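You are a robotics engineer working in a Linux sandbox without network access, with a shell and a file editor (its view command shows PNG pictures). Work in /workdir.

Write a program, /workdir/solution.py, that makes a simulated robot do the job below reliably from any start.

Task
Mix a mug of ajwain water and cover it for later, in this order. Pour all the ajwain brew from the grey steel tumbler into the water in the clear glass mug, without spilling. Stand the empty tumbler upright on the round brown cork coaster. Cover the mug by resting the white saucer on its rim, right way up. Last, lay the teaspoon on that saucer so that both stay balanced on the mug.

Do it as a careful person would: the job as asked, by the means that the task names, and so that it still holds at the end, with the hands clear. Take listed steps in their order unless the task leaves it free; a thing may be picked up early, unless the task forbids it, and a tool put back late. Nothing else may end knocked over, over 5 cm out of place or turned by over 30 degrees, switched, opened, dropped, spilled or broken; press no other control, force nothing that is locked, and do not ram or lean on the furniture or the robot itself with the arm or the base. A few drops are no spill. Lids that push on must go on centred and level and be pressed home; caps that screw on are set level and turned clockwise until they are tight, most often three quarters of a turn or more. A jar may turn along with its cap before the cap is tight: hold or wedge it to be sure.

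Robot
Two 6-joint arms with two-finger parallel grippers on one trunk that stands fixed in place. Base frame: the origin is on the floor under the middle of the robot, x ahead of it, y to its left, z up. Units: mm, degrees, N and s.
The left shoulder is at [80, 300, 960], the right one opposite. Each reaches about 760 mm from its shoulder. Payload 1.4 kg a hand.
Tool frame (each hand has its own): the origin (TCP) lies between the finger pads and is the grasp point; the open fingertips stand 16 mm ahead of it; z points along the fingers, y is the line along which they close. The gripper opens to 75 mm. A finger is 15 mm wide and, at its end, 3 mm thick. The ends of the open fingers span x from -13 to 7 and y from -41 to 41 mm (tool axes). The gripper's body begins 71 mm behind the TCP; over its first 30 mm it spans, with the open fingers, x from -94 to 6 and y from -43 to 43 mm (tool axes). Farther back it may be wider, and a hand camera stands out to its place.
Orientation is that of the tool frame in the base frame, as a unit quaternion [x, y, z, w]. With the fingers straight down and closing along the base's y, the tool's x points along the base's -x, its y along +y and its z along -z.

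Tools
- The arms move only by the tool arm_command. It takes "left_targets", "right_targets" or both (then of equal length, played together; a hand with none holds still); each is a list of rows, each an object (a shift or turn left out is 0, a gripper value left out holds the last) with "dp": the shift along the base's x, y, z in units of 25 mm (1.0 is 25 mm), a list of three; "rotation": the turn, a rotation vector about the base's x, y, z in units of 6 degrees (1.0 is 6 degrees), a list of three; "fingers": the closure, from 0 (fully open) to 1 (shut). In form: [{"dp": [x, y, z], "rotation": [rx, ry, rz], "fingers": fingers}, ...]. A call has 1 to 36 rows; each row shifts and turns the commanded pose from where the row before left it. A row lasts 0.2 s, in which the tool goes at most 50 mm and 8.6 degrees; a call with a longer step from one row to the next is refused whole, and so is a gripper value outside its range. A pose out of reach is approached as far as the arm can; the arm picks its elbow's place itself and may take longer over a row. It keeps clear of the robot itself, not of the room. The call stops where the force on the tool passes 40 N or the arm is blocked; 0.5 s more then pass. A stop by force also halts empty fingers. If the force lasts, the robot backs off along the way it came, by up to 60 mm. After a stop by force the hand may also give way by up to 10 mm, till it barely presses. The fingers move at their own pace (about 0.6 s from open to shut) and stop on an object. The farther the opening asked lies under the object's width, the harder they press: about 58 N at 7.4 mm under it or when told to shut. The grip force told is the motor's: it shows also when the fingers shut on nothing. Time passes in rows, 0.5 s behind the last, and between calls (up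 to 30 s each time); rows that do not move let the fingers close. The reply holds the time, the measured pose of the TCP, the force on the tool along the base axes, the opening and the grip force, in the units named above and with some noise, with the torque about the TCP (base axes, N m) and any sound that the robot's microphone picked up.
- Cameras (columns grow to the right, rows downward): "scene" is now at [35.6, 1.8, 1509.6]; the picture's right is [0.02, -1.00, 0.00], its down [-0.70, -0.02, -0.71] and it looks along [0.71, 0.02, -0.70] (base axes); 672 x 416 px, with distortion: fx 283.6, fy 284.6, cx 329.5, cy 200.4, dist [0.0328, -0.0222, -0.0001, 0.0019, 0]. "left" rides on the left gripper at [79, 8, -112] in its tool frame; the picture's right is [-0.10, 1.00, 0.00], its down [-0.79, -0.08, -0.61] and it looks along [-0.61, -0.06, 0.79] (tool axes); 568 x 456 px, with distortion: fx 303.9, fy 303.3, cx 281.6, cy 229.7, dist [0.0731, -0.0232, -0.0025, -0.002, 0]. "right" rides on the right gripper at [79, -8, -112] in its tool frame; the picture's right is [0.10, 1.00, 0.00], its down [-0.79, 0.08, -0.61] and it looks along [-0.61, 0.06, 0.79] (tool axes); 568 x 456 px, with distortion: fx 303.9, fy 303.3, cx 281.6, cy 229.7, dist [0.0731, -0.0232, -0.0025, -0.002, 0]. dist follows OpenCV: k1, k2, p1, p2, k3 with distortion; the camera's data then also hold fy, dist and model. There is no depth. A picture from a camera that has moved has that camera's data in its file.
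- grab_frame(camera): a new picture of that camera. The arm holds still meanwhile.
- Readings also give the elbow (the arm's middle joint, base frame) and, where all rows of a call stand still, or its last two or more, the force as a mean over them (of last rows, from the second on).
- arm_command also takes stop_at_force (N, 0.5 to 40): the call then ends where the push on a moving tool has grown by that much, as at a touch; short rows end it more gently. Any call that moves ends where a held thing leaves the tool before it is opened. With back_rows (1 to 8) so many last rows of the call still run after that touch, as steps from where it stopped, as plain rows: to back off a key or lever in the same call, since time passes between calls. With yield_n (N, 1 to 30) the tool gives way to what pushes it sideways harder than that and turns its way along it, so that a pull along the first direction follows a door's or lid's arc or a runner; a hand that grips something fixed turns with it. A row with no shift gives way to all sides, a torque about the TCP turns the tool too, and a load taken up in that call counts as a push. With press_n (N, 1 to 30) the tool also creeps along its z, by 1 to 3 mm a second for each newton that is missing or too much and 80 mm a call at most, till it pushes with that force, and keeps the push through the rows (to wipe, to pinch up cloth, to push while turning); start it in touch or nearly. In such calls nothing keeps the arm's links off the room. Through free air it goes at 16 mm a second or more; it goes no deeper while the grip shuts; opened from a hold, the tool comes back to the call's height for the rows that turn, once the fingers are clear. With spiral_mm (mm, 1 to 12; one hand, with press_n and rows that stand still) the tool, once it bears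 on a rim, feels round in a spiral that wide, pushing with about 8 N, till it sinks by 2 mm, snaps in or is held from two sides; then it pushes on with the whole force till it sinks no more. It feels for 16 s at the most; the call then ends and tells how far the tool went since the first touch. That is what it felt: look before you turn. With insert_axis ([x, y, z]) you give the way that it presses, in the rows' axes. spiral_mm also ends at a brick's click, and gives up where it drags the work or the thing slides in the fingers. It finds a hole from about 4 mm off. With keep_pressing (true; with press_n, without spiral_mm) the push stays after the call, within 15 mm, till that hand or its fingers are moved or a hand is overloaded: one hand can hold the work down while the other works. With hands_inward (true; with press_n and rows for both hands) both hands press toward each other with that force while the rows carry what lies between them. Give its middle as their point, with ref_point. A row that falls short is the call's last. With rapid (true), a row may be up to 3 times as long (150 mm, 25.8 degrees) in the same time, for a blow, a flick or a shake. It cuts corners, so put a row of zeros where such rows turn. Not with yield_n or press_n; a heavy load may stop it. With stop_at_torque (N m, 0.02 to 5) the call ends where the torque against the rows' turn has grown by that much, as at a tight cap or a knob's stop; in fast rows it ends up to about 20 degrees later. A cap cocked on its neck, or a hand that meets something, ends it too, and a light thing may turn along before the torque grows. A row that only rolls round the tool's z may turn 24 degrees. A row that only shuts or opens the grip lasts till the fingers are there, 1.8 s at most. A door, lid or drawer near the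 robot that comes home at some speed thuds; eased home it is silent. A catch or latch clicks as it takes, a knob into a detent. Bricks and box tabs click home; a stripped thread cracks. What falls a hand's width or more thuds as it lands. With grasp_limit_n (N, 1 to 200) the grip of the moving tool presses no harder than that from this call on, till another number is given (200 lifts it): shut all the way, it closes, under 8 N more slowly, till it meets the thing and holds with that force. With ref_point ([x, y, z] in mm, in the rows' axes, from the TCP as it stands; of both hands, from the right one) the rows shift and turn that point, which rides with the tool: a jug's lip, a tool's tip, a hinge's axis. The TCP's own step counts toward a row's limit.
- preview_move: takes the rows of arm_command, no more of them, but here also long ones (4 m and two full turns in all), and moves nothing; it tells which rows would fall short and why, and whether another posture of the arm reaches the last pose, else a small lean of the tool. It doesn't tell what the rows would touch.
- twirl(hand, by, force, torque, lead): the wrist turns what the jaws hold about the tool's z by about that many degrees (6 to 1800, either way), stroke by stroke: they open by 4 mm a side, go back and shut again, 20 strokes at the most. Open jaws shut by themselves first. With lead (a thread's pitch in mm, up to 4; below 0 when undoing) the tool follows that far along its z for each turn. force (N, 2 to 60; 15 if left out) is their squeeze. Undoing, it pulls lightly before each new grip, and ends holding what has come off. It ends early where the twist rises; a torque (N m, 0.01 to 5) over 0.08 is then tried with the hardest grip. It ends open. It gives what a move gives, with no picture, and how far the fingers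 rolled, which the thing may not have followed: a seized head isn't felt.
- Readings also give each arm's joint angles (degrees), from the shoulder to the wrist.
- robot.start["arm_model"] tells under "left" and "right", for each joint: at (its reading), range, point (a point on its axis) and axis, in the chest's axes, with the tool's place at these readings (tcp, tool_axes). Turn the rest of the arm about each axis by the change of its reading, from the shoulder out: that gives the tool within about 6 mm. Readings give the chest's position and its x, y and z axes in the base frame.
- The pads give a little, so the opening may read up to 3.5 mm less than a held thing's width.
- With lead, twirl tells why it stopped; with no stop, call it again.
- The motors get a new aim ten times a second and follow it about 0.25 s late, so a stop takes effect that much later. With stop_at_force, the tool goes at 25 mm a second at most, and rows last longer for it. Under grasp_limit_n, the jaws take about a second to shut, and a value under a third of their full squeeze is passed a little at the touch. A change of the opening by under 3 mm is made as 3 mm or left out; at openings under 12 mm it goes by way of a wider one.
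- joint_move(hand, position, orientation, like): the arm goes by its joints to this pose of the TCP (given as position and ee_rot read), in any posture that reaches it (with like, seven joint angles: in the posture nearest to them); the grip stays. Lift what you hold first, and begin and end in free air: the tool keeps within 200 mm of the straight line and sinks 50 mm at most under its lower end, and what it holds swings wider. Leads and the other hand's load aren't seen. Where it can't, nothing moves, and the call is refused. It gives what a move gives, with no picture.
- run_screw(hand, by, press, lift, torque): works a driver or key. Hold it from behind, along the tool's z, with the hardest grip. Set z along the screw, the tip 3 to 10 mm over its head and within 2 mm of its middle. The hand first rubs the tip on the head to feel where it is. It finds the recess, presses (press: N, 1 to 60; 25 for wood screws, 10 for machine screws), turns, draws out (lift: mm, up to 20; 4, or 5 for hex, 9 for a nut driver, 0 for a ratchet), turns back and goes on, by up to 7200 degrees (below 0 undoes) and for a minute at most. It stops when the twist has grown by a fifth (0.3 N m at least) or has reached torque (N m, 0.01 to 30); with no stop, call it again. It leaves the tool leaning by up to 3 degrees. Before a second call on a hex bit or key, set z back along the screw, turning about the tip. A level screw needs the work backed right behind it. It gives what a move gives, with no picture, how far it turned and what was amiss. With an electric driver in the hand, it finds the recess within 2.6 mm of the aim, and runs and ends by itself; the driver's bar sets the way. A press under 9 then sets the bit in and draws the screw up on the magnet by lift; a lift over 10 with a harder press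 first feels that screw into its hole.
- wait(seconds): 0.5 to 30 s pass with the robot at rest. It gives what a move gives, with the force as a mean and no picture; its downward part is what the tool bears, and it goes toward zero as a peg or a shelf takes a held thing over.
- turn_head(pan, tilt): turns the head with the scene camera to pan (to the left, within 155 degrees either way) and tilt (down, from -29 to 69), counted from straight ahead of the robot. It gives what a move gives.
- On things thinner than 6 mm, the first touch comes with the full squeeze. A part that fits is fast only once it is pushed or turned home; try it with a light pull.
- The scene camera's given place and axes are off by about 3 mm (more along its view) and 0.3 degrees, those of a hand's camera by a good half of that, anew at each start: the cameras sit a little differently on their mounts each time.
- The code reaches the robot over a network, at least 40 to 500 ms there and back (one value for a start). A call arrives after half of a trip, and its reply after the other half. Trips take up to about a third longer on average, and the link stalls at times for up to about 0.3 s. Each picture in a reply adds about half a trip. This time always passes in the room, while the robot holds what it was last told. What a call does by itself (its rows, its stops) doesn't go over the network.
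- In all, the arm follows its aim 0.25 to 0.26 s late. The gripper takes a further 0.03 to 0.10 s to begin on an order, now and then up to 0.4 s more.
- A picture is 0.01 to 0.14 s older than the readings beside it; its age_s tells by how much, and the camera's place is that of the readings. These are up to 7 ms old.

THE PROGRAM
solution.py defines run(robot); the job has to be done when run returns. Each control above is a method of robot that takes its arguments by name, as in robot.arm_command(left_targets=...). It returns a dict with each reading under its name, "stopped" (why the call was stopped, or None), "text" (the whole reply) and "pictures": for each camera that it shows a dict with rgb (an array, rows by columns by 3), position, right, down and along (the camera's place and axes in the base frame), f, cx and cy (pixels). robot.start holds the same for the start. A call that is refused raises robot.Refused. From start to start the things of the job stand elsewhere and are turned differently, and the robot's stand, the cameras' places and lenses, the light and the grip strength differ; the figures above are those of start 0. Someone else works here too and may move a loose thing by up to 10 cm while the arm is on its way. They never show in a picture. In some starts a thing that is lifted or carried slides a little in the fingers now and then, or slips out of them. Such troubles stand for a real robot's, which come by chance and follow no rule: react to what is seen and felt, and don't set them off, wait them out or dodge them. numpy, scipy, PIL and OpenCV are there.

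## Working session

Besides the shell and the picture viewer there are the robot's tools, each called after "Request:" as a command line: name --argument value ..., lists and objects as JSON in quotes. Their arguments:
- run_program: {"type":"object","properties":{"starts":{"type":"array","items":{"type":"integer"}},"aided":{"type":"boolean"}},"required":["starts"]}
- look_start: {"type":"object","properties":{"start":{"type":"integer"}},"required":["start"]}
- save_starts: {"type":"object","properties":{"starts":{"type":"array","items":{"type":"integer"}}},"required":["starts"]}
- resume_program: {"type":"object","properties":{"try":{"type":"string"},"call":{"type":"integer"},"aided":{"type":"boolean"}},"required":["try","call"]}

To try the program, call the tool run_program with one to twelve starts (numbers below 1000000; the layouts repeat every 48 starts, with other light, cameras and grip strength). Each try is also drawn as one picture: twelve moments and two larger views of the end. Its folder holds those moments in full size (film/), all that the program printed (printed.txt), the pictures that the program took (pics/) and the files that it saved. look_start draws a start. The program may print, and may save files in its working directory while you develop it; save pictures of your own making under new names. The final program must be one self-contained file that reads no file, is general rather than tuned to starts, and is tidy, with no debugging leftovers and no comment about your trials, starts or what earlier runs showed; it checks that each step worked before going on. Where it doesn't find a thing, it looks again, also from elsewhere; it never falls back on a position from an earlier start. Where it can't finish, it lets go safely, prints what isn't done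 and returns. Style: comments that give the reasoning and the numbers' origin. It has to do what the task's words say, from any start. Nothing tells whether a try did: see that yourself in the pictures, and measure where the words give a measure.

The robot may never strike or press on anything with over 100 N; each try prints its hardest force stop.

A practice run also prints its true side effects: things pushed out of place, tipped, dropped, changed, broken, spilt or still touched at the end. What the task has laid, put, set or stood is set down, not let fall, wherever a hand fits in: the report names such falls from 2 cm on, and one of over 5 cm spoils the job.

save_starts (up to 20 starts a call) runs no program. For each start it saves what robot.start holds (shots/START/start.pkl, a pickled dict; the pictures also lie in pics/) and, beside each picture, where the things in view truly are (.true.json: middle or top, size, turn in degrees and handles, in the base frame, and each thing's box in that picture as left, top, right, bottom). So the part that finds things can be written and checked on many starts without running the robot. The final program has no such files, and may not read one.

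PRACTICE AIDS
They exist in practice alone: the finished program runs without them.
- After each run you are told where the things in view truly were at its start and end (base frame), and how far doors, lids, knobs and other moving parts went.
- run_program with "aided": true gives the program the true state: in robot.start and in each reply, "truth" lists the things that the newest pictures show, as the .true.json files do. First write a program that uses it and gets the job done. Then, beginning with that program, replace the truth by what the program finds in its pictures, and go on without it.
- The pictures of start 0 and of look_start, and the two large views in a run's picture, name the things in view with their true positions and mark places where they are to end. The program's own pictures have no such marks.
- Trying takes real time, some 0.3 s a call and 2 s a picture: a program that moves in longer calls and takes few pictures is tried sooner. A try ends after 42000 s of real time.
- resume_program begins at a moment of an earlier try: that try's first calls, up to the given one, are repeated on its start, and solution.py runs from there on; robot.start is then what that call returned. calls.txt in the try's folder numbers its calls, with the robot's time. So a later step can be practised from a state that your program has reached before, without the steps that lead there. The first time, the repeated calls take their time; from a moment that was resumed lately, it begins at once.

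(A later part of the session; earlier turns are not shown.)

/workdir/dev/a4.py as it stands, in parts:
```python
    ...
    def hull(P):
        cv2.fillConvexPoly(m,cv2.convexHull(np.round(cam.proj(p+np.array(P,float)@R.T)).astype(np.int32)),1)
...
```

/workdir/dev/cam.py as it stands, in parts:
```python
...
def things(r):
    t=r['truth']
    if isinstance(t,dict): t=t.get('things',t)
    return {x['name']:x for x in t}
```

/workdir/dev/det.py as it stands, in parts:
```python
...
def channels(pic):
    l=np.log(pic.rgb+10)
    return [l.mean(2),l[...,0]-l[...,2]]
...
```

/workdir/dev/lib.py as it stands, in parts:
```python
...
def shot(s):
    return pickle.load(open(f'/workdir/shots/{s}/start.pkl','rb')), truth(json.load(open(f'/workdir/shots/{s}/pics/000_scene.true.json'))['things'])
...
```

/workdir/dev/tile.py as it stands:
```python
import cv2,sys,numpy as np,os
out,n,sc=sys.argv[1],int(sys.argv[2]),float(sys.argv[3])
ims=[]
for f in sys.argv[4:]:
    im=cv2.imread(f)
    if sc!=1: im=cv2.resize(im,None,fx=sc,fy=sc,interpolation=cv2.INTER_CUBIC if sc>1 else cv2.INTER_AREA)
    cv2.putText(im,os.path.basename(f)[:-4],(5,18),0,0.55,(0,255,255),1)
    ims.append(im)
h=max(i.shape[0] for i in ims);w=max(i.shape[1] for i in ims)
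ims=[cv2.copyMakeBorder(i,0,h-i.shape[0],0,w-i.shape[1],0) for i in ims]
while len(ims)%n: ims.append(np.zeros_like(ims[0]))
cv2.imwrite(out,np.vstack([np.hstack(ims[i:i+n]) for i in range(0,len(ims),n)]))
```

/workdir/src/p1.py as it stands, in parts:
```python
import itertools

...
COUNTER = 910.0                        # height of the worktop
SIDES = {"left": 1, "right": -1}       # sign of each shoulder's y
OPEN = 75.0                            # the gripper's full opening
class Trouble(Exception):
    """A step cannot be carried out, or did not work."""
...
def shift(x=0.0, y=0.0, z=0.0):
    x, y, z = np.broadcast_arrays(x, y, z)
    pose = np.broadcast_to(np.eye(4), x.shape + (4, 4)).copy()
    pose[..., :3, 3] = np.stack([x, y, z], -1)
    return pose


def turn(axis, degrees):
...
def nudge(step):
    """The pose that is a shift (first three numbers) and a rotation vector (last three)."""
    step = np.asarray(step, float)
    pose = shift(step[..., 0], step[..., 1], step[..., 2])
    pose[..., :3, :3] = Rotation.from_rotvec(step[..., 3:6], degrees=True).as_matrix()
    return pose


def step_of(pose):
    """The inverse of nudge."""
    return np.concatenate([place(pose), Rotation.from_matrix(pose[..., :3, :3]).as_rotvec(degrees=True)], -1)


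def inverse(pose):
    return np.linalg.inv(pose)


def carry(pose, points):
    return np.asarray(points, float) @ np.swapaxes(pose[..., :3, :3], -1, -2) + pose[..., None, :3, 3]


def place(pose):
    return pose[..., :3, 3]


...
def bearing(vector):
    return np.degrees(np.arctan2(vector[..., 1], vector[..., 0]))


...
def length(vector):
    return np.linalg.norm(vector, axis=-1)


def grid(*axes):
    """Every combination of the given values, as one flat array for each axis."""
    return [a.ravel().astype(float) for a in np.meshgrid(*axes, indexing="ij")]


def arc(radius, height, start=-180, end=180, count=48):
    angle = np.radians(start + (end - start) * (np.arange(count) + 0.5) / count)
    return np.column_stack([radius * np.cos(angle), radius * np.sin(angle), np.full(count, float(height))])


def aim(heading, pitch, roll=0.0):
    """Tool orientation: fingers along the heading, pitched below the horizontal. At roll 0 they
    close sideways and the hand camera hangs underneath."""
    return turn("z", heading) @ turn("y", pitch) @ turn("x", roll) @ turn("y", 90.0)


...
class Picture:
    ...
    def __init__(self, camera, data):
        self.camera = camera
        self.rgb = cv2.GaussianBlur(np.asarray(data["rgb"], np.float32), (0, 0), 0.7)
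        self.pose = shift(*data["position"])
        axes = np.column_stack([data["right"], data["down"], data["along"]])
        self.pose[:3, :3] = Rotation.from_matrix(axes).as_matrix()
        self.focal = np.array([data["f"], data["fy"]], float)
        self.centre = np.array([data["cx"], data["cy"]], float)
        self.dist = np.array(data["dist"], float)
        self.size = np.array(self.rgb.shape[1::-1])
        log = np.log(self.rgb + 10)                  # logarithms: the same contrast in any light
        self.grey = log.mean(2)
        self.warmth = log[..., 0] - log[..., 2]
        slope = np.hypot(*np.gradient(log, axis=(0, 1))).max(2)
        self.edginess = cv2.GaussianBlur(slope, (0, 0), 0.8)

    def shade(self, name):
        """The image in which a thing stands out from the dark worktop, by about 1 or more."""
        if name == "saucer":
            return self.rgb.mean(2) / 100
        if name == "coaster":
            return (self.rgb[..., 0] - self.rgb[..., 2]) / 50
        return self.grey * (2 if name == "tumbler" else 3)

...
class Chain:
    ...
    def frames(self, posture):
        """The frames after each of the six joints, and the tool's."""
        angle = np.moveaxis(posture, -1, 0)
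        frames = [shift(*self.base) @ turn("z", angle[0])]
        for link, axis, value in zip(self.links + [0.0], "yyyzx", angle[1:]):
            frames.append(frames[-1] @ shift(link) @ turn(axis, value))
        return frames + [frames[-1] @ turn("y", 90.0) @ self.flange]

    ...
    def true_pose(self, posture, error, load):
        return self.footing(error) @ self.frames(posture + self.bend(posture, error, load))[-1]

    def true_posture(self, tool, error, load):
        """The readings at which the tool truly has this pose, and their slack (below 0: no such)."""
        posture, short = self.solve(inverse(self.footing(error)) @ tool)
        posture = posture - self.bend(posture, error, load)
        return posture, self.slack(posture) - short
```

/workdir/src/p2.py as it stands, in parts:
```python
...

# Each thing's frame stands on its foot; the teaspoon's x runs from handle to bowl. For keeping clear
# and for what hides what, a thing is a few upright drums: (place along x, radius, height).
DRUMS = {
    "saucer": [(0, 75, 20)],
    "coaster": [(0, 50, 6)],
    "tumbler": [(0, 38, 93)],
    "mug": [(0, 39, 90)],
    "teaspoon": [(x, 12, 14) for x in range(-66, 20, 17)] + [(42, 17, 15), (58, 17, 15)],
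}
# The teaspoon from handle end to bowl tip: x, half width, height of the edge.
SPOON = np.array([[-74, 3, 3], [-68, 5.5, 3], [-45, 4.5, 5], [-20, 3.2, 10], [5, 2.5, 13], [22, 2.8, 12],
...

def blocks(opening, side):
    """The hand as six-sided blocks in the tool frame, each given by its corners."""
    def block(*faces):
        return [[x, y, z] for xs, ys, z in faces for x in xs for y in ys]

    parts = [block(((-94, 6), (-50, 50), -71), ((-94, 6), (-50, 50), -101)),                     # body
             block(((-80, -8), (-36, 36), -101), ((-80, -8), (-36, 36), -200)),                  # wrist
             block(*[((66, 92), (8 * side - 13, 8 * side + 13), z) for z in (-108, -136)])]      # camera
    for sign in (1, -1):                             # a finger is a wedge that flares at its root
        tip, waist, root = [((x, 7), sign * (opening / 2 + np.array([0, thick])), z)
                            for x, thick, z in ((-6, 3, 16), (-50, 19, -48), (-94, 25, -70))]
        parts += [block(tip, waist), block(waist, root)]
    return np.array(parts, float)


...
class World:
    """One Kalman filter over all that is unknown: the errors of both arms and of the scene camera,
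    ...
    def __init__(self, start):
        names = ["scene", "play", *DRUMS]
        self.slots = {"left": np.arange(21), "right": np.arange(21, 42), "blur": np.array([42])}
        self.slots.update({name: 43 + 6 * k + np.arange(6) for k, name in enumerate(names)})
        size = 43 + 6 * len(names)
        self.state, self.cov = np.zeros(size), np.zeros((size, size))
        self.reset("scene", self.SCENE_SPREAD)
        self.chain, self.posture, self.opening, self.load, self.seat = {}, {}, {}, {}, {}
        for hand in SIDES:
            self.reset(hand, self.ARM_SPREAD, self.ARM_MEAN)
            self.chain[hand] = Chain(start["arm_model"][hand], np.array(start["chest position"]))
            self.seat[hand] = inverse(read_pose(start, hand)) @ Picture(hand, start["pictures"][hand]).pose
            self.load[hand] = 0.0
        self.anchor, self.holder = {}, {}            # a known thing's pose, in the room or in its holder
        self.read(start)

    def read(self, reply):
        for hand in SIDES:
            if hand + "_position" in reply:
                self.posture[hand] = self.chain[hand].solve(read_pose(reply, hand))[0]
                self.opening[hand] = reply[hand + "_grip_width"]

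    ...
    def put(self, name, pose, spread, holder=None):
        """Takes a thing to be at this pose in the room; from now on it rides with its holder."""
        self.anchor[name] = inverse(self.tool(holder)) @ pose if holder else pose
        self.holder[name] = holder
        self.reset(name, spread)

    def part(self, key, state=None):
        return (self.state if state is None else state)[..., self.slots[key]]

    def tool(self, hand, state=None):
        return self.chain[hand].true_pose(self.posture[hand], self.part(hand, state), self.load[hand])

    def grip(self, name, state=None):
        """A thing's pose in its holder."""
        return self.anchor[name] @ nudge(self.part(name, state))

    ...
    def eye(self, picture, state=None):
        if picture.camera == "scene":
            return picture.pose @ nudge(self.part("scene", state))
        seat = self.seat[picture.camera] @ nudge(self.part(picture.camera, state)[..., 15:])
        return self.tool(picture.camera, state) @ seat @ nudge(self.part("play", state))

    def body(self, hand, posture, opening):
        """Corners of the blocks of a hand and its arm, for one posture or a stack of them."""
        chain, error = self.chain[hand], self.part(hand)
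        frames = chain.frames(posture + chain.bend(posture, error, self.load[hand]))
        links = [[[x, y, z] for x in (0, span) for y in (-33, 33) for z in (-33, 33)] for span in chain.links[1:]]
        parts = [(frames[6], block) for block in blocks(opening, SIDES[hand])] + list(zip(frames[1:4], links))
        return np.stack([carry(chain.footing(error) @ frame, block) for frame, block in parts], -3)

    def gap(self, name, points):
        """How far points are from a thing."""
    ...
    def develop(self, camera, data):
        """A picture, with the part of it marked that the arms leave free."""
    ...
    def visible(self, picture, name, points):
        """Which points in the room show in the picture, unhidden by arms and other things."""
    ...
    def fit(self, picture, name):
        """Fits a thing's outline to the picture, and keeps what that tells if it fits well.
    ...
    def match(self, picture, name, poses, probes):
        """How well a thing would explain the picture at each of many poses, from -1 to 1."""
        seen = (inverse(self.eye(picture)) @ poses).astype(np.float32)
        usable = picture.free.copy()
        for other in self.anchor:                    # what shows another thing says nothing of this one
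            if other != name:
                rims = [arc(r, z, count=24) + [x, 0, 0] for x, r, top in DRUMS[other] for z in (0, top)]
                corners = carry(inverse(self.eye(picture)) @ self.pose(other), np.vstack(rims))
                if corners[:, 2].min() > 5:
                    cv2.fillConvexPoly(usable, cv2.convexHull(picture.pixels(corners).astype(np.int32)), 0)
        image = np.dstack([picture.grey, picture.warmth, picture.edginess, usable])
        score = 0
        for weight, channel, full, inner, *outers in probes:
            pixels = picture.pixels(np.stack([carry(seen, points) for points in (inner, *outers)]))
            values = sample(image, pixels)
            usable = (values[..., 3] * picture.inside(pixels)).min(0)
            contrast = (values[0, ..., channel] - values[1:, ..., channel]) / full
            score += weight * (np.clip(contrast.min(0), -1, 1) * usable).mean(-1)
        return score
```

```bash
cd /workdir; python - <<'E'
s=open('src/p2.py').read()
a=s.index('# The teaspoon from handle end'); b=s.index('def blocks')
s=s[:a]+'''GREY, WARMTH, EDGINESS = range(3)                     # the channels of a Picture


def walls(radius, low, high, count, x=0.0):
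    return np.array([[x, side * radius, z] for side in (1, -1) for z in np.linspace(low, high, count)])


def spoon_bowl(half_length, half_width):
    return arc(1, 8, count=12) * [half_length, half_width, 1] + [50, 0, 0]


def spoon_handle(beside):
    """Both edges of the handle, which narrows and arches up toward the bowl, or lines beside them."""
    x = np.linspace(-68, 18, 12)
    y, z = np.interp(x, [-68, 5], [4.4, 2]) + beside, np.interp(x, [-68, -45, 5], [3, 5, 13])
    return np.vstack([np.column_stack([x, side * y, z]) for side in (1, -1)])


# What tells each thing from the dark worktop: (weight, channel, full contrast, points, points, ...).
# The first points must outshine the others, one by one. For round things x points away from the eye.
PROBES = {
    "saucer": [(0.6, GREY, 1.0, arc(69, 18, count=20), arc(82, 19, count=20)),
               (0.4, GREY, 1.0, arc(30, 6, count=10), arc(88, 19, count=10))],
    "coaster": [(0.5, WARMTH, 0.35, arc(44, 6, count=20), arc(57, 4, count=20)),
                (0.3, GREY, 0.8, arc(44, 6, count=20), arc(57, 4, count=20)),
                (0.2, WARMTH, 0.35, arc(20, 6, count=8), arc(62, 4, count=8))],
    # The steel wall mirrors the worktop, but the flared lip shines: broad beyond, as a thin line in front.
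    "tumbler": [(0.3, GREY, 0.7, arc(35.5, 91, -90, 90, 12), arc(25, 91, -90, 90, 12)),
                (0.2, GREY, 0.5, arc(35.5, 91, -90, 90, 12), arc(46, 91, -90, 90, 12)),
                (0.5, GREY, 0.5, *[arc(radius, 93, 90, 270, 12) for radius in (36, 27, 45)])],
    # Glass and water are a shade lighter than the worktop, most of all at the thick foot.
    "mug": [(0.4, GREY, 0.5, arc(34, 4, 100, 260, 12), arc(45, 0, 100, 260, 12)),
            (0.3, GREY, 0.4, walls(35, 12, 75, 5), walls(45, 12, 75, 5)),
            (0.2, GREY, 0.4, arc(18, 25, count=10), arc(70, 25, count=10)),
            (0.1, GREY, 0.15, arc(37, 90, -80, 80, 10), arc(47, 90, -80, 80, 10))],
    # The bowl always mirrors something bright; the handle may be light or dark, but has edges.
    "teaspoon": [(0.4, GREY, 0.7, spoon_bowl(11, 7), spoon_bowl(34, 24), spoon_bowl(-34, -24)),
                 (0.15, EDGINESS, 0.08, spoon_bowl(20, 13), spoon_bowl(36, 28), spoon_bowl(-36, -28)),
                 (0.45, EDGINESS, 0.05, spoon_handle(0), spoon_handle(11), spoon_handle(11) * [1, -1, 1])],
    "bright spot": [(1.0, GREY, 0.8, arc(7, 8, count=12), arc(30, 5, count=12), arc(-30, 5, count=12))],
}
# The least score of a thing in plain view. Other things in a kitchen stay below it or fail the outline.
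LEAST_SCORE = {"saucer": 0.7, "coaster": 0.5, "tumbler": 0.45, "mug": 0.62, "teaspoon": 0.62}
ON_WORKTOP = [5, 5, 0.3, 0.1, 0.1, 0]                 # the spread of a thing that has just been found


def outline(name, eye):
    """The edges of a round thing that show from a place in its frame: points, outward, along."""
    def ring(radius, height, start=-180, end=180, count=72):
        return (arc(radius, height, start, end, count), arc(1, 0, start, end, count),
                arc(1, 0, start + 90, end + 90, count))

    if name == "saucer":
        edges = [ring(74.9, 18.8)]
    elif name == "coaster":
        edges = [ring(49.7, 5.7, -90, 90, 36), ring(49.7, 1.0, 90, 270, 36)]
    elif name == "tumbler":
        edges = [ring(38.0, 93.0)]
    else:
        grazed = np.arcsin(38.5 / max(length(eye[:2]), 45))     # where the sight lines touch the wall
        sides = walls(38.5 * np.cos(grazed), 8, 84, 16, -38.5 * np.sin(grazed))
        edges = [ring(38.0, 1.5, 105, 255, 30), ring(38.8, 89.5, -80, 80, 20),
                 (sides, walls(1, 0, 0, 16), walls(0, 1, 1, 16))]
    return [carry(turn("z", bearing(-eye)), np.vstack(part)) for part in zip(*edges)]


'''+s[b:]
s+='''
    def spoon_near(self, picture, pose):
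        """The best pose of the teaspoon near a given one, and its score."""
        for size in (1.0, 0.3):
            x, y, yaw = grid(*[np.linspace(-10, 10, 9) * size] * 3)
            poses = pose @ shift(x, y) @ turn("z", yaw)
            scores = self.match(picture, "teaspoon", poses, PROBES["teaspoon"])
            good = np.maximum(scores - scores.max() + 0.04, 0)       # the peak is flat: take its middle
            pose = pose @ shift(*np.average([x, y], 1, good)) @ turn("z", np.average(yaw, 0, good))
        return pose, scores.max()

    def check(self, picture, name):
        """Like fit, for any thing."""
        if name != "teaspoon":
            return self.fit(picture, name)
        points = carry(self.pose(name), np.vstack([spoon_handle(4), spoon_bowl(28, 20)]))
        sight = place(self.eye(picture)) - place(self.pose(name))
        if self.holder[name] or self.visible(picture, name, points).mean() < 0.8 or sight[2] < 0.5 * length(sight):
            return None                              # at a grazing angle it does not stand out
        pose, score = self.spoon_near(picture, self.pose(name))
        if score > 0.5:
            self.put(name, pose, ON_WORKTOP)
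        return bool(score > 0.5)

    def find(self, picture, name):
        """Searches all the worktop within reach of the arms for a thing."""
        x, y = grid(np.arange(260, 900, 4), np.arange(-600, 600, 4))
        near = np.hypot(x - 60, np.abs(y) - 300) < (680 if name == "teaspoon" else 830)
        spots = shift(x[near], y[near], COUNTER)
        poses = spots @ turn("z", bearing(place(spots) - place(self.eye(picture))))
        if name == "teaspoon":                       # try it every way round about the likeliest bowls
            bowls = np.argsort(-self.match(picture, name, poses, PROBES["bright spot"]))[:300]
            poses = (poses[bowls, None] @ turn("z", np.arange(0.0, 360, 4)) @ shift(-50)).reshape(-1, 4, 4)
        scores = self.match(picture, name, poses, PROBES[name])
        before = copy.deepcopy((self.state, self.cov, self.anchor, self.holder))
        while scores.max() > LEAST_SCORE[name]:
            best = poses[scores.argmax()]
            self.put(name, best, ON_WORKTOP)
            if self.check(picture, name):
                return True
            scores[length(place(poses) - place(best)) < 40] = 0
        self.state, self.cov, self.anchor, self.holder = before
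        return False
'''
s=s.replace("image = np.dstack([picture.grey, picture.warmth, picture.edginess, usable])","image = np.dstack([picture.channels, usable])")
open('src/p2.py','w').write(s)
s=open('src/p1.py').read()
s=s.replace("import itertools","import copy\nimport itertools")
a=s.index("        self.grey = log"); b=s.index("    def shade")
s=s[:a]+'''        edginess = cv2.GaussianBlur(np.hypot(*np.gradient(log, axis=(0, 1))).max(2), (0, 0), 0.8)
        self.channels = np.dstack([log.mean(2), log[..., 0] - log[..., 2], edginess])

'''+s[b:]
s=s.replace("return self.grey * (2","return self.channels[..., 0] * (2")
open('src/p1.py','w').write(s)
E
cat > src/p3.py <<'E'


# ---------------------------------------------------------------- moving an arm

def mesh(*counts):
    """Weights that turn the eight corners of a block into a lattice of points through it."""
    weights = np.ones((1, 1))
    for count in counts:
        share = np.linspace(0, 1, count)
        weights = np.kron(weights, np.column_stack([1 - share, share]))
    return weights


def between(first, last, count):
    """Poses on the straight way from one to another, turning evenly."""
    step = step_of(inverse(first) @ last)
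    return first @ nudge(np.linspace(0, 1, count)[:, None] * step)


def strides(poses):
    """The length of each step of a path; a degree counts as 4 mm."""
    steps = step_of(inverse(poses[:-1]) @ poses[1:])
    return np.maximum(length(steps[:, :3]), 4 * length(steps[:, 3:]))


class Arm:
    """Moves one arm to true poses: past its joints' errors and friction, and clear of the things."""

    STICTION = np.array([0.25, 0.7, 0.75, 0.65, 0.3, 0.3])     # how far a joint's aim must lead it
    LATTICE = mesh(4, 4, 3)

    def __init__(self, robot, world, hand):
        self.robot, self.world, self.hand = robot, world, hand
        self.chain = world.chain[hand]
        self.command = self.chain.frames(self.posture)[-1]      # rows are steps from this pose
        self.reply = robot.start

    @property
    def posture(self):
        return self.world.posture[self.hand]

    @property
    def pose(self):
        return self.world.tool(self.hand)

    @property
    def opening(self):
        return self.world.opening[self.hand]

    @property
    def held(self):
        return next((name for name, holder in self.world.holder.items() if holder == self.hand), None)

    def heading(self, pose):
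        """The direction from the shoulder to a pose."""
        return bearing(place(pose) - self.chain.base)

    def solve(self, poses):
        return self.chain.true_posture(poses, self.world.part(self.hand), self.world.load[self.hand])

    def poses(self, postures):
        return self.chain.true_pose(postures, self.world.part(self.hand), self.world.load[self.hand])

    def send(self, rows, **options):
        self.reply = self.robot.arm_command(**{self.hand + "_targets": rows}, **options)
        self.world.read(self.reply)

    def fingers(self, opening, **options):
        self.send([{"fingers": 1 - opening / OPEN}] * 2, **options)

    def follow(self, path, pace, **options):
        """Runs along postures at up to pace mm a row, easing in and out. A joint sticks until its aim
        leads it by a certain angle, so that lead is added in the direction in which it is to go."""
        path = np.vstack([self.posture, path])
        along = np.r_[0, np.cumsum(strides(self.chain.frames(path)[-1]) + 1e-6)]
        calls = int(along[-1] / (20 * pace)) + 1
        for start, end in itertools.pairwise(np.linspace(0, along[-1], calls + 1)):
            count = int(1.6 * (end - start) / pace) + 2
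            stations = start + (end - start) * (1 - np.cos(np.linspace(0, np.pi, count + 1))) / 2
            postures = np.column_stack([np.interp(stations, along, joint) for joint in path.T])
            lead = self.chain.solve(self.command)[0] - self.posture
            low, high = np.minimum(lead, -self.STICTION), np.maximum(lead, self.STICTION)
            rows = []
            for before, posture in itertools.pairwise(postures):
                lead = np.clip(lead + 6 * (posture - before), low, high)
                command = self.chain.frames(posture + lead)[-1]
                rotation = step_of(command @ inverse(self.command))[3:]
                rows.append({"dp": ((place(command) - place(self.command)) / 25).tolist(),
                             "rotation": (rotation / 6).tolist()})
                self.command = command
            self.send(rows + [{"dp": [0, 0, 0]}], **options)
            if self.reply["stopped"]:
                return

    def line(self, pose, pace=8, **options):
        self.follow(self.solve(between(self.pose, pose, 12))[0][1:], pace, **options)

    def settle(self, pose, within=1.5):
        for _ in range(6):
            if strides(np.stack([self.pose, pose]))[0] < within:
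                break
            self.follow(self.solve(pose)[0], 8)

    # ------------------------------------------------------------ keeping clear

    def gaps(self, postures, opening=None, grip=None, skip=()):
        """For each posture, the gaps between the arm with what it holds and the worktop and each thing."""
        world = self.world
        corners = world.body(self.hand, postures, self.opening if opening is None else opening)
        points = (self.LATTICE @ corners).reshape(len(postures), -1, 3)
        name, in_hand = grip or (self.held, self.held and world.grip(self.held))
        if name:
            points = np.concatenate([points, carry(self.poses(postures) @ in_hand, hull(name))], 1)
        gaps = [np.where(points[..., 0] > 280, points[..., 2] - COUNTER, 100)]     # the worktop begins farther out
        gaps += [world.gap(other, points) for other in world.anchor if other not in (name, *skip)]
        return np.min(gaps, -1).T

    def travel(self, pose, pace=30, margin=25):
        """Goes to a pose, if need be by way of points above and behind both ends."""
        ends = np.stack([self.pose, pose])
        goal, slack = self.solve(pose)
        if slack < -0.5:
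            raise Trouble(f"the {self.hand} arm does not reach that far")
        end_gaps = self.gaps(np.stack([self.posture, goal]))

        def leg(first, last):
            """The postures between two poses, or None if the way is not clear."""
            count = int(strides(np.stack([first, last]))[0] / 15) + 2
            if self.held:                            # what is held must stay level
                postures, slack = self.solve(between(first, last, count))
            else:
                postures, slack = self.solve(np.stack([first, last]))
                postures = np.linspace(*postures, count)
            # Close to its ends a way may be as tight as they are.
            away = length(place(self.poses(postures))[:, None] - place(ends))
            need = np.minimum(margin, (end_gaps + 0.25 * away[..., None] - 2).min(1))
            return postures if slack.min() > -1.5 and (self.gaps(postures) > need).all() else None

        back, up = grid([0, 50, 110, 200], [0, 40, 90, 140, 190])
        ways = []
        for end in ends:
            heading = np.radians(self.heading(end))
            vias = shift(-back * np.cos(heading), -back * np.sin(heading), up) @ end
            ways.append([(via, postures) for via in vias if (postures := leg(end, via)) is not None])

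        def detour(pair):
            return strides(np.stack([ends[0], pair[0][0], pair[1][0], ends[1]])).sum()

        for (first, out), (last, back_in) in sorted(itertools.product(*ways), key=detour):
            across = leg(first, last)
            if across is not None:
                return self.follow(np.vstack([out, across, back_in[::-1]]), pace)
        raise Trouble(f"no free way for the {self.hand} arm")
E
python - <<'E'
s=open('/workdir/src/p2.py').read()
s=s.replace('''def walls(''','''def hull(name):
    """Points that enclose a thing."""
    return np.vstack([arc(radius, z, count=16) + [x, 0, 0] for x, radius, top in DRUMS[name]
                      for z in np.linspace(0, top, 2 + top // 40)])


def walls(''')
s=s.replace('''                rims = [arc(r, z, count=24) + [x, 0, 0] for x, r, top in DRUMS[other] for z in (0, top)]
                corners = carry(inverse(self.eye(picture)) @ self.pose(other), np.vstack(rims))
''','''                corners = carry(inverse(self.eye(picture)) @ self.pose(other), hull(other))
''')
open('/workdir/src/p2.py','w').write(s)
E
cat > dev/b5.py <<'E'
from lib import *
o=''
for s in range(60):
    d,T=shot(s); w=World(d); pic=w.develop('scene',d['pictures']['scene']); o+=f'{s:2d}'
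    for n in DRUMS:
        if w.find(pic,n):
            e=step_of(inverse(T[n])@w.pose(n)); o+=' %4.0f'%length(e[:2])+('/%3.0f'%e[5] if n=='teaspoon' else '')
        else: o+='    -'+('    ' if n=='teaspoon' else '')
    o+='\n' if s%4==3 else '  |  '
print(o)
E
python dev/b5.py
```

```text
 0    6    7    7    8    9/  0  |   1    5    5    3    3    9/ -3  |   2    6    7    9    6   11/  2  |   3    1    1    4    1    8/ -2
 4    1    3    4    2    6/  0  |   5    7   10   12    9    9/  5  |   6    5    4    -    3    -      |   7    9    5    2    4    9/ -7
 8    6    3    7    4    7/ -3  |   9    2    3    5    4    6/ -6  |  10    2    1    3    1    5/  4  |  11    9   16   19   13    9/  4
12    5    3    9    4    6/  5  |  13    7    8   11    6    8/ -0  |  14    3    6    8    3    -      |  15    1    1    -    2   14/  2
16    9   10   13    8   12/ -3  |  17    1    2    3    2    4/  6  |  18    4    5    1    4    9/ -2  |  19    2    1    -    2    9/  0
20    -    3    5    3    7/  4  |  21    2    4    8    1    6/  4  |  22   10   10    5   13   11/  7  |  23    6    6    6    7    4/ -7
24    4    9    -    7    8/ -4  |  25    8    1    3    4    -      |  26    3    3    4    2    6/ -3  |  27    3    8    2    6    7/ -5
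28    8    6    3    6    6/  5  |  29    2    4    6    4    3/  7  |  30    7    6    6    9    5/  5  |  31    2    8    9    7    7/  4
32    3    4    5    2    5/ -5  |  33    5    4    5    4    4/ -5  |  34    2    5    7    5    9/ -4  |  35    2    1    3    3    5/  3
36    3    5    7    4   11/  1  |  37    9   15    6   10   17/  2  |  38    5    5    8    7    7/ -2  |  39    3    2    1    3    5/  5
40    5    4    5    5    3/  4  |  41    7    2    4    3    3/ -5  |  42    6    7    6    6    4/ -1  |  43   12   10   10    6    9/  7
44    -    3    4    2    6/  2  |  45    9    9   10    7   12/  0  |  46    6    7    5    6    8/  0  |  47    2    6    4    3    3/ -5
48    3    6    8    6   10/  0  |  49    5    1    4    2    9/ -6  |  50   10   10    5    9   19/  2  |  51    5    3    3    2   13/ -2
52    4    5    7    5    4/  0  |  53    6    7   10    7    3/  5  |  54    4    5    2    3    -      |  55    3    3    5    3    4/ -8
56    7   10    -    9   13/ -4  |  57    2    4    4    2    4/ -5  |  58    5    7    3    6    5/  4  |  59    9   11   13    9    4/  5
```

```bash
cd /workdir; df -h . | tail -1; cat >> src/p3.py <<'E'

    def best(self, poses, cost, room=30, **how):
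        """The index of the cheapest of many sequences of poses that the arm can follow clear of the
        things, or None. Less room than asked for, or a joint near its limit, adds to the cost."""
        postures, slack = self.solve(poses)
        slack = slack.min(1)
        cost = np.where(slack > 0.3, cost + 2 * np.maximum(10 - slack, 0), np.inf)
        winner, lowest = None, np.inf
        for index in np.argsort(cost):
            if cost[index] >= lowest:
                break
            gaps = self.gaps(postures[index], **how)
            total = cost[index] + 3 * max(room - gaps[:, 1:].min(), 0)
            if gaps[:, 0].min() > -2 and gaps[:, 1:].min() > 0.15 * room and total < lowest:
                winner, lowest = index, total
        return winner
E
cat > dev/wrap.py <<'E'


# ---- development wrapper
import pickle as _pk, traceback as _tb
np.set_printoptions(precision=1, suppress=True, linewidth=200)
_TN={'saucer':'saucer','coaster':'coaster','tumbler':'steel tumbler','mug':'rim of the glass mug','teaspoon':'teaspoon'}
class _Proxy:
    def __init__(s, r): s.r=r; s.start=r.start; s.Refused=r.Refused; s.log=[]; s.truth=r.start.get('truth',[]); s.clock=0
    def __getattr__(s, k):
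        def f(**kw):
            try: rep=getattr(s.r,k)(**kw)
            except s.r.Refused as e:
                s.log.append((k,kw,('refused',str(e)))); print('REFUSED',k,e); raise
            small={a:b for a,b in rep.items() if a!='pictures'}
            small['pictures']={c:{a:b for a,b in p.items() if a!='rgb'} for c,p in rep.get('pictures',{}).items()}
            s.log.append((k,kw,small)); s.clock=rep.get('clock',s.clock)
            if rep.get('truth'): s.truth=rep['truth']
            extra=[l for l in rep['text'].split('\n') if l.split(':')[0] not in rep and l.strip() and l!='taken']
            if rep['stopped'] or extra: print('   [%d] %s stopped=%s %s'%(len(s.log),k,rep['stopped'],' / '.join(extra)[:300]))
            return rep
        return f
def tr(robot,name):
    for t in robot.truth:
        if t['name']==_TN[name]: return '%s c=%s z=%s tilt=%s yaw=%s'%(name,t.get('centre') or t.get('top'),t.get('foot_top_z'),t.get('tilt'),t.get('yaw'))+str({k:v for k,v in t.items() if k not in('name','centre','top','size','yaw','tilt','foot_top_z','box','handles')} or '')
    return name+' not in truth'
_run=run
def run(robot):
    p=_Proxy(robot)
    try: _run(p)
    except Exception: print(_tb.format_exc())
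    _pk.dump((robot.start,p.log),open('log.pkl','wb'))
E
cat > dev/x1.py <<'E'

class Job:
    def __init__(self, robot):
        self.robot, self.world = robot, World(robot.start)
        self.arms = {hand: Arm(robot, self.world, hand) for hand in SIDES}
    def look(self, camera):
        self.picture = self.world.develop(camera, self.robot.grab_frame(camera=camera)["pictures"][camera])
        return {name: self.world.check(self.picture, name) for name in DRUMS if name in self.world.anchor}
    def park(self, arm):
        side = SIDES[arm.hand]
        if place(arm.pose)[2] < 1000 and not self.world.anchor:
            arm.line(shift(0, 0, 1030 - place(arm.pose)[2]) @ arm.pose, 25)
        arm.travel(shift(220, 480 * side, 1050) @ aim(48 * side, 75))
    def view(self, arm, name, swing, pitch, roll, distance=150):
        target = self.world.pose(name) @ shift(0, 0, DRUMS[name][0][2])
        a, b, c, d = grid([-30, -15, 0, 15, 30], [-10, 0, 10, 20, 35], [0, 0.25, 0.5], [0, 40, 80, 130, 200])
        poses = shift(*place(target)) @ aim(arm.heading(target) + swing + a, pitch + b, roll * (1 - c)) @ shift(0, 0, -distance - d)
        cost = np.abs(a) / 2 + np.abs(b) + 60 * c + d / 5 + 1000 * (place(poses)[:, 2] < COUNTER + 50)
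        k = arm.best(poses[:, None], cost, room=100)
        arm.travel(poses[k])
        e=step_of(inverse(poses[k])@arm.pose)
        r=self.look(arm.hand)
        print('view',arm.hand,name,a[k],b[k],c[k],d[k],'err',e,r, self.robot.clock)
    def calibrate(self, arm):
        for name, swing, pitch, roll in [("saucer", 0, 55, 0), ("coaster", 0, 45, 70), ("mug", 0, 50, -70), ("tumbler", 0, 45, 0)]:
            self.view(arm, name, swing, pitch, roll)

def run(robot):
    job = Job(robot); w = job.world
    for arm in job.arms.values(): job.park(arm)
    robot.turn_head(pan=0, tilt=48)
    job.look("scene")
    print({n: w.find(job.picture, n) for n in DRUMS})
    arm = job.arms["left"]
    job.calibrate(arm)
    print(w.part('left'))
    for pitch,h,ahead in [(25,46,0),(25,46,8),(18,62,0),(18,62,8),(10,78,4)]:
        T = shift(*place(w.pose("tumbler")))
        grasp = lambda hd: shift(*place(w.pose("tumbler"))) @ turn("z", hd) @ shift(-ahead, 0, h) @ aim(0, pitch)
        sw=np.arange(-60,61,5.); hd=arm.heading(T)+sw
        g=grasp(hd); pre=shift(0,0,10)@turn('z',0)@g@turn('y',pitch)@shift(0,0,-75)@turn('y',-pitch)
        k=arm.best(np.stack([pre,g],1),abs(sw)/3,skip=['tumbler'])
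        print('--- grasp',pitch,h,ahead,'swing',sw[k],place(pre[k]),place(g[k]))
        arm.travel(pre[k]); print('pre err',step_of(inverse(pre[k])@arm.pose),job.look('left'))
        arm.line(grasp(hd[k])); print('line err',step_of(inverse(grasp(hd[k]))@arm.pose),robot.clock)
        arm.settle(grasp(hd[k])); print('settle err',step_of(inverse(grasp(hd[k]))@arm.pose),robot.clock,job.look('left'),tr(robot,'tumbler'))
        arm.fingers(0,grasp_limit_n=25); print('shut',arm.opening,arm.reply['left_grip_force'],step_of(inverse(grasp(hd[k]))@arm.pose))
        job.look('left'); print(tr(robot,'tumbler'),arm.opening)
        P=arm.pose; arm.line(shift(0,0,25)@P); print('lift',step_of(inverse(shift(0,0,25)@P)@arm.pose),arm.opening)
        robot.grab_frame(camera='left'); print(tr(robot,'tumbler'))
        arm.line(P); arm.settle(P); print('down',step_of(inverse(P)@arm.pose),arm.opening,arm.reply['left_wrist_force'])
        arm.fingers(75); arm.line(pre[k]); print(job.look('left'),tr(robot,'tumbler'))
        job.look('scene'); print(w.find(job.picture,'tumbler'),place(w.pose('tumbler')))
E
cat src/p1.py src/p2.py src/p3.py dev/x1.py dev/wrap.py > solution.py
```

```text
/dev/vda        252G  1.9G   80G   3% /
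```

Request:
run_program --starts '[0]' --aided true

```text
start 0: the program ran to its end; ended at 9 s after 4 calls; force stops 0; side effects: none; picture: runs/008_start0/film.png
truly, at the start (base frame, mm): steel tumbler middle [496.0, 105.0, 957.0], turned -104.0 degrees; glass mug middle [638.0, -82.0, 955.0], turned 169.0 degrees; coaster middle [643.0, 210.0, 913.0], turned -127.0 degrees; saucer middle [598.0, -252.0, 920.0], turned -147.0 degrees; rim of the glass mug top [653.0, -85.0, 1000.0], turned -23.0 degrees; teaspoon middle [401.0, -230.0, 918.0], turned 153.0 degrees; kitchen scale tare button middle [628.0, 409.0, 929.0], slid to -0.0 (shut 0.0, open 2.0)
truly, at the end (base frame, mm): steel tumbler middle [496.0, 105.0, 957.0], turned -104.0 degrees; glass mug middle [638.0, -82.0, 955.0], turned 169.0 degrees; coaster middle [643.0, 210.0, 913.0], turned -127.0 degrees; saucer middle [598.0, -252.0, 920.0], turned -147.0 degrees; rim of the glass mug top [653.0, -85.0, 1000.0], turned -23.0 degrees; teaspoon middle [401.0, -230.0, 918.0], turned 153.0 degrees; kitchen scale tare button middle [628.0, 409.0, 929.0], slid to -0.0 (shut 0.0, open 2.0)
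truly, parts that move: kitchen scale tare button slides from 0 (shut) to 2 (open) mm: -0 at the start, -0 to -0 on the way, -0 at the end
{'saucer': True, 'coaster': True, 'tumbler': True, 'mug': True, 'teaspoon': True}
Traceback (most recent call last):
  File "solution.py", line 809, in run
    try: _run(p)
         ~~~~^^^
  File "solution.py", line 762, in run
    job.calibrate(arm)
    ~~~~~~~~~~~~~^^^^^
  File "solution.py", line 753, in calibrate
    self.view(arm, name, swing, pitch, roll)
    ~~~~~~~~~^^^^^^^^^^^^^^^^^^^^^^^^^^^^^^^
  File "solution.py", line 747, in view
    arm.travel(poses[k])
    ~~~~~~~~~~^^^^^^^^^^
  File "solution.py", line 678, in travel
    ends = np.stack([self.pose, pose])
ValueError: all input arrays must have the same shape
```

```bash
cd /workdir; wc -l src/*; python - <<'E'
s=open('dev/x1.py').read()
s=s.replace("[-10, 0, 10, 20, 35], [0, 0.25, 0.5], [0, 40, 80, 130, 200])","[-30, -20, -10, 0, 10, 20], [0, 0.25, 0.5], [0, 40, 80, 130, 200, 280])")
s=s.replace("        arm.travel(poses[k])\n","        if k is None: return\n        arm.travel(poses[k])\n")
open('dev/x1.py','w').write(s)
E
cat src/p1.py src/p2.py src/p3.py dev/x1.py dev/wrap.py > solution.py
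```

```text
  228 src/p1.py
  330 src/p2.py
  169 src/p3.py
  727 total
```

Request:
run_program --starts '[0]' --aided true

```text
start 0: the program ran to its end; ended at 189 s after 95 calls; force stops 0; side effects: steel tumbler is still touched; picture: runs/009_start0/film.png
truly, at the start (base frame, mm): steel tumbler middle [496.0, 105.0, 957.0], turned -104.0 degrees; glass mug middle [638.0, -82.0, 955.0], turned 169.0 degrees; coaster middle [643.0, 210.0, 913.0], turned -127.0 degrees; saucer middle [598.0, -252.0, 920.0], turned -147.0 degrees; rim of the glass mug top [653.0, -85.0, 1000.0], turned -23.0 degrees; teaspoon middle [401.0, -230.0, 918.0], turned 153.0 degrees; kitchen scale tare button middle [628.0, 409.0, 929.0], slid to -0.0 (shut 0.0, open 2.0)
truly, at the end (base frame, mm): steel tumbler middle [431.0, 136.0, 974.0], turned -114.0 degrees; glass mug middle [638.0, -82.0, 955.0], turned 169.0 degrees; coaster middle [643.0, 210.0, 913.0], turned -127.0 degrees; saucer middle [598.0, -252.0, 920.0], turned -147.0 degrees; rim of the glass mug top [653.0, -85.0, 1000.0], turned -23.0 degrees; teaspoon middle [401.0, -230.0, 918.0], turned 153.0 degrees; kitchen scale tare button middle [628.0, 409.0, 929.0], slid to -0.0 (shut 0.0, open 2.0); grinder dial middle [802.0, 181.0, 982.0], turned to 0.0 degrees (shut 0.0, open 144.0); kitchen scale middle [710.0, 470.0, 919.0], turned -86.0 degrees; kettle switch middle [843.0, 2.0, 948.0], turned to 0.0 degrees (shut 0.0, open 14.0)
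truly, parts that move: kitchen scale tare button slides from 0 (shut) to 2 (open) mm: -0 at the start, -0 to -0 on the way, -0 at the end; grinder dial turns from 0 (shut) to 144 (open) degrees: 0 at the start, 0 to 0 on the way, 0 at the end; kettle switch turns from 0 (shut) to 14 (open) degrees: 0 at the start, 0 to 0 on the way, 0 at the end; top drawer slides from 0 (shut) to 475 (open) mm: 0 at the start, 0 to 0 on the way, 0 at the end; kettle lid turns from 0 (shut) to 82 (open) degrees: -0 at the start, -0 to -0 on the way, -0 at the end
3] 108.9
settle err [ 0.9 -0.4 -0.5 -0.   0.2 -0.2] 113.6 {'saucer': True, 'coaster': True, 'tumbler': False, 'mug': False, 'teaspoon': None} tumbler c=[499.0, 103.0, 957.0] z=[910.0, 1003.0] tilt=0 yaw=-119.0
shut 68.7 22.4 [ 1.1 -0.3 -0.4 -0.   0.2 -0.2]
tumbler c=[500.0, 102.0, 957.0] z=[909.0, 1005.0] tilt=1 yaw=-116.0 68.7
lift [12.2  1.3 -0.3 -0.1  2.1 -0.1] 68.7
tumbler c=[495.0, 104.0, 970.0] z=[921.0, 1019.0] tilt=3 yaw=-116.0
down [ 0.5  1.4 -0.2 -0.2  0.2  0. ] 67.8 [-5.0, 1.1, 0.4]
{'saucer': True, 'coaster': None, 'tumbler': False, 'mug': True, 'teaspoon': None} tumbler c=[496.0, 101.0, 957.0] z=[910.0, 1003.0] tilt=0 yaw=-114.0
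False [491.3 110.  910. ]
--- grasp 18 62 8 swing 0.0 [ 428.5  137.7 1026.1] [484.  113.2 972. ]
pre err [ 1.2  0.4  0.1 -0.   0.3 -0. ] {'saucer': True, 'coaster': None, 'tumbler': False, 'mug': True, 'teaspoon': None}
line err [-1.  -2.1  0.6 -0.2  0.1 -0.1] 139.2
settle err [ 0.9 -0.5 -0.1  0.2 -0.1 -0.1] 140.6 {'saucer': True, 'coaster': True, 'tumbler': False, 'mug': False, 'teaspoon': None} tumbler c=[496.0, 101.0, 957.0] z=[910.0, 1003.0] tilt=0 yaw=-114.0
shut 66.6 22.1 [ 1.4 -0.5 -0.2  0.1 -0.2 -0. ]
tumbler c=[496.0, 102.0, 957.0] z=[910.0, 1004.0] tilt=1 yaw=-115.0 66.6
lift [11.9  0.3 -1.4  0.1  2.4  0.1] 66.6
tumbler c=[492.0, 104.0, 970.0] z=[922.0, 1018.0] tilt=2 yaw=-115.0
down [ 0.5 -0.1 -0.3 -0.1 -0.  -0.1] 66.6 [-0.2, 0.2, 4.0]
{'saucer': True, 'coaster': True, 'tumbler': False, 'mug': True, 'teaspoon': None} tumbler c=[495.0, 103.0, 957.0] z=[910.0, 1003.0] tilt=0 yaw=-114.0
False [491.1 109.8 910. ]
--- grasp 10 78 4 swing 0.0 [ 423.   139.9 1023.6] [487.5 111.4 988. ]
pre err [-0.2  0.3 -1.8  0.1  0.  -0.5] {'saucer': True, 'coaster': None, 'tumbler': False, 'mug': False, 'teaspoon': None}
line err [-12.2  -0.8   1.7   0.3  -2.3  -0.1] 164.0
settle err [-2.3  1.5  0.6 -0.3 -0.4 -0.1] 173.0 {'saucer': True, 'coaster': None, 'tumbler': False, 'mug': False, 'teaspoon': None} tumbler c=[499.0, 103.0, 958.0] z=[909.0, 1006.0] tilt=2 yaw=-112.0
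shut 73.4 22.5 [-2.7  1.4 -0.1 -0.2 -0.6 -0.1]
tumbler c=[499.0, 103.0, 958.0] z=[910.0, 1006.0] tilt=2 yaw=-113.0 73.4
lift [20.8  1.5 -3.4  0.1  4.7 -0.2] 72.9
tumbler c=[495.0, 107.0, 961.0] z=[912.0, 1009.0] tilt=3 yaw=-114.0
down [ 0.  -0.4 -1.3  0.1  0.3  0. ] 72.8 [-1.8, 1.3, 6.7]
{'saucer': True, 'coaster': None, 'tumbler': False, 'mug': False, 'teaspoon': None} tumbler c=[432.0, 136.0, 974.0] z=[926.0, 1023.0] tilt=2 yaw=-114.0
False [491.1 109.8 909.9]
```

```bash
cd /workdir; head -32 runs/009_start0/printed.txt | cut -c1-220; ls runs/009_start0/pics/*.png | xargs -n1 basename | tr '\n' ' '
```

```text
{'saucer': True, 'coaster': True, 'tumbler': True, 'mug': True, 'teaspoon': True}
view left saucer 15.0 -20.0 0.0 40.0 err [-5.6 -2.5 -1.1  0.2 -1.  -0.4] {'saucer': True, 'coaster': None, 'tumbler': None, 'mug': True, 'teaspoon': None} 24.5
view left coaster -15.0 0.0 0.0 40.0 err [ 0.8 -1.   0.7 -0.   0.1  0.1] {'saucer': True, 'coaster': True, 'tumbler': True, 'mug': True, 'teaspoon': None} 32.0
view left mug 15.0 -10.0 0.0 0.0 err [ 0.7 -0.5 -1.8 -0.1  0.   0.2] {'saucer': None, 'coaster': None, 'tumbler': None, 'mug': True, 'teaspoon': None} 40.6
view left tumbler 0.0 0.0 0.0 0.0 err [ 4.2  0.8 -1.   0.1  0.6 -0. ] {'saucer': True, 'coaster': True, 'tumbler': True, 'mug': True, 'teaspoon': None} 45.9
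[ 1.   0.4 -0.6  0.3 -1.2  2.6  0.   0.1  0.2  0.8 -4.5  0.3  2.9  0.4 -0.7 -1.2 -0.4 -0.5 -0.  -0.   0. ]
--- grasp 25 46 0 swing 0.0 [ 447.3  129.7 1023.4] [491.4 110.2 956. ]
pre err [-0.4 -0.8  0.7 -0.1 -0.1 -0. ] {'saucer': True, 'coaster': True, 'tumbler': False, 'mug': True, 'teaspoon': None}
line err [-1.8 -0.6  1.2  0.3 -0.1 -0.2] 54.8
settle err [-1.1 -0.7 -0.   0.  -0.1  0. ] 60.6 {'saucer': True, 'coaster': True, 'tumbler': False, 'mug': None, 'teaspoon': None} tumbler c=[497.0, 104.0, 957.0] z=[910.0, 1003.0] tilt=0 yaw=-106.0
shut 67.2 20.8 [-0.6 -1.   0.2  0.1  0.   0.1]
tumbler c=[500.0, 104.0, 957.0] z=[909.0, 1006.0] tilt=2 yaw=-112.0 67.2
lift [10.8  1.4  0.2 -0.3  2.2 -0.5] 67.0
tumbler c=[496.0, 106.0, 972.0] z=[922.0, 1021.0] tilt=3 yaw=-112.0
down [ 0.  -0.3 -0.1 -0.  -0.1  0. ] 66.6 [-0.3, 0.3, 0.8]
{'saucer': True, 'coaster': True, 'tumbler': False, 'mug': True, 'teaspoon': None} tumbler c=[498.0, 105.0, 957.0] z=[910.0, 1003.0] tilt=0 yaw=-113.0
False [491.5 110.4 910. ]
--- grasp 25 46 8 swing 0.0 [ 440.   133.  1023.4] [484.2 113.6 956. ]
pre err [ 5.2 -0.6 -1.2  0.   0.8  0.1] {'saucer': True, 'coaster': True, 'tumbler': False, 'mug': False, 'teaspoon': None}
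line err [ 0.1 -0.4  0.5 -0.2  0.1 -0. ] 85.7
settle err [ 0.1 -0.4  0.5 -0.2  0.1 -0. ] 85.7 {'saucer': True, 'coaster': True, 'tumbler': False, 'mug': None, 'teaspoon': None} tumbler c=[498.0, 105.0, 957.0] z=[910.0, 1003.0] tilt=0 yaw=-113.0
shut 65.5 21.9 [-2.1 -0.   0.9 -0.3 -0.5 -0.1]
tumbler c=[498.0, 105.0, 957.0] z=[910.0, 1004.0] tilt=0 yaw=-113.0 65.5
lift [11.   0.8 -0.7 -0.1  2.2 -0.1] 65.5
tumbler c=[494.0, 106.0, 971.0] z=[923.0, 1019.0] tilt=1 yaw=-113.0
down [ 0.5 -1.1 -0.3  0.1 -0.3  0.1] 65.3 [0.1, 1.5, 2.4]
{'saucer': True, 'coaster': True, 'tumbler': False, 'mug': True, 'teaspoon': None} tumbler c=[497.0, 105.0, 957.0] z=[910.0, 1003.0] tilt=0 yaw=-113.0
False [491.5 110.4 910. ]
--- grasp 18 62 0 swing 0.0 [ 436.   134.8 1026. ] [491.5 110.4 972. ]
pre err [ 0.7 -1.9 -1.2  0.4  0.3 -0.2] {'saucer': True, 'coaster': None, 'tumbler': False, 'mug': False, 'teaspoon': None}
line err [-12.9  -0.9   0.5  -0.1  -2.4   0.3] 108.9
settle err [ 0.9 -0.4 -0.5 -0.   0.2 -0.2] 113.6 {'saucer': True, 'coaster': True, 'tumbler': False, 'mug': False, 'teaspoon': None} tumbler c=[499.0, 103.0, 957.0] z=[910.0, 1003.0] tilt=0 yaw=-119.0
000_left.png 000_right.png 000_scene.png 005_scene.png 010_left.png 013_left.png 016_left.png 019_left.png 021_left.png 029_left.png 031_left.png 034_left.png 040_left.png 042_scene.png 044_left.png 047_left.png 049_left.png 052_left.png 057_left.png 058_scene.png 060_left.png 066_left.png 069_left.png 071_left.png 077_left.png 078_scene.png 080_left.png 084_left.png 086_left.png 088_left.png 094_left.png 095_scene.png 097_left.png 107_left.png 109_left.png 111_left.png 117_left.png 118_scene.png 
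```

View /workdir/runs/009_start0/film.png

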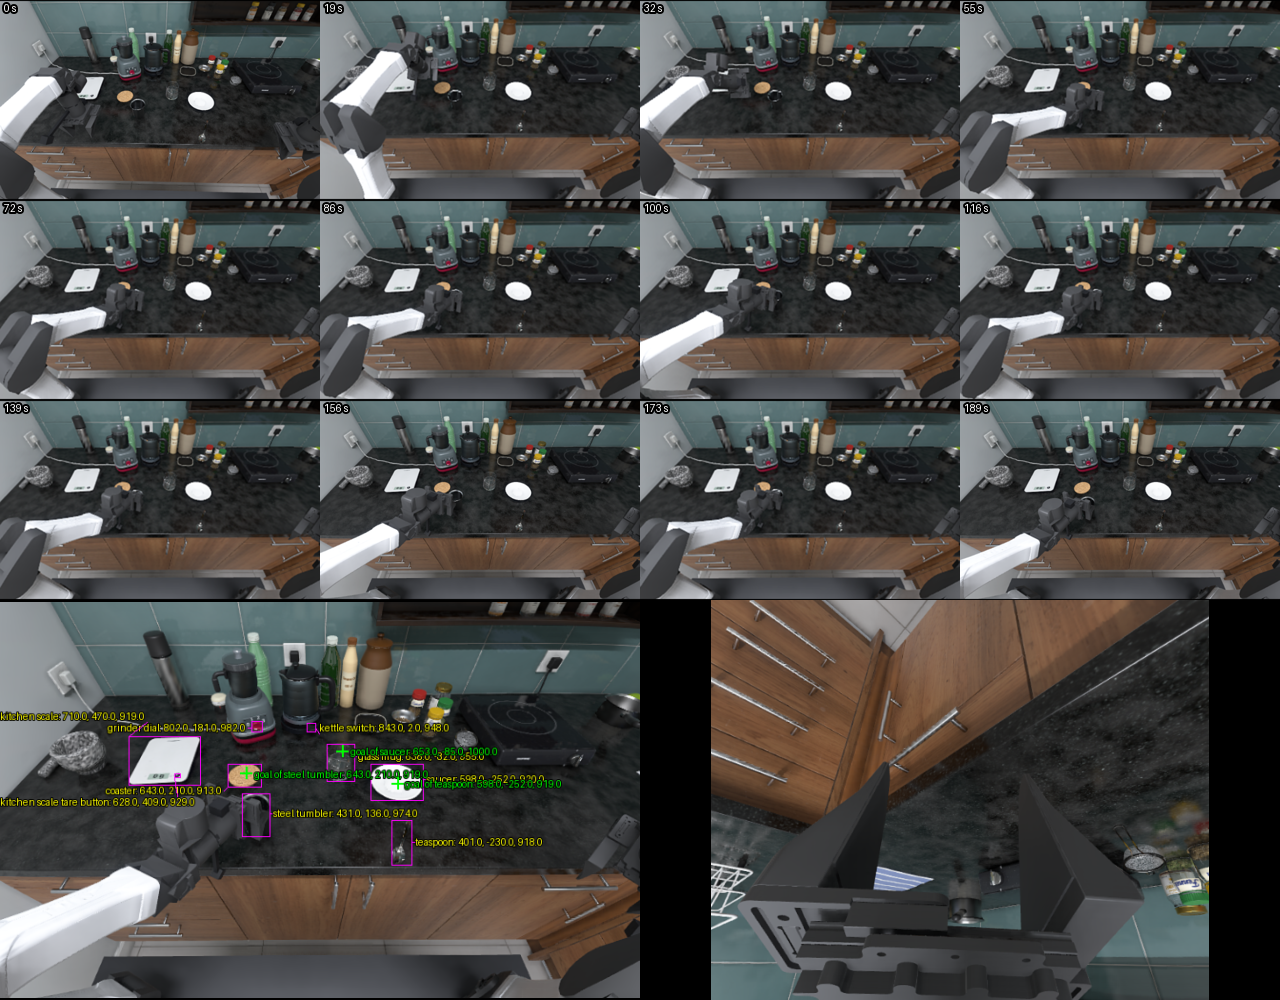

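```bash
cd /workdir; python dev/tile.py dev/t.png 3 1 runs/009_start0/pics/{021,029,031,044,047,052,080,084,088}_left.png
```

```text
(no output)
```

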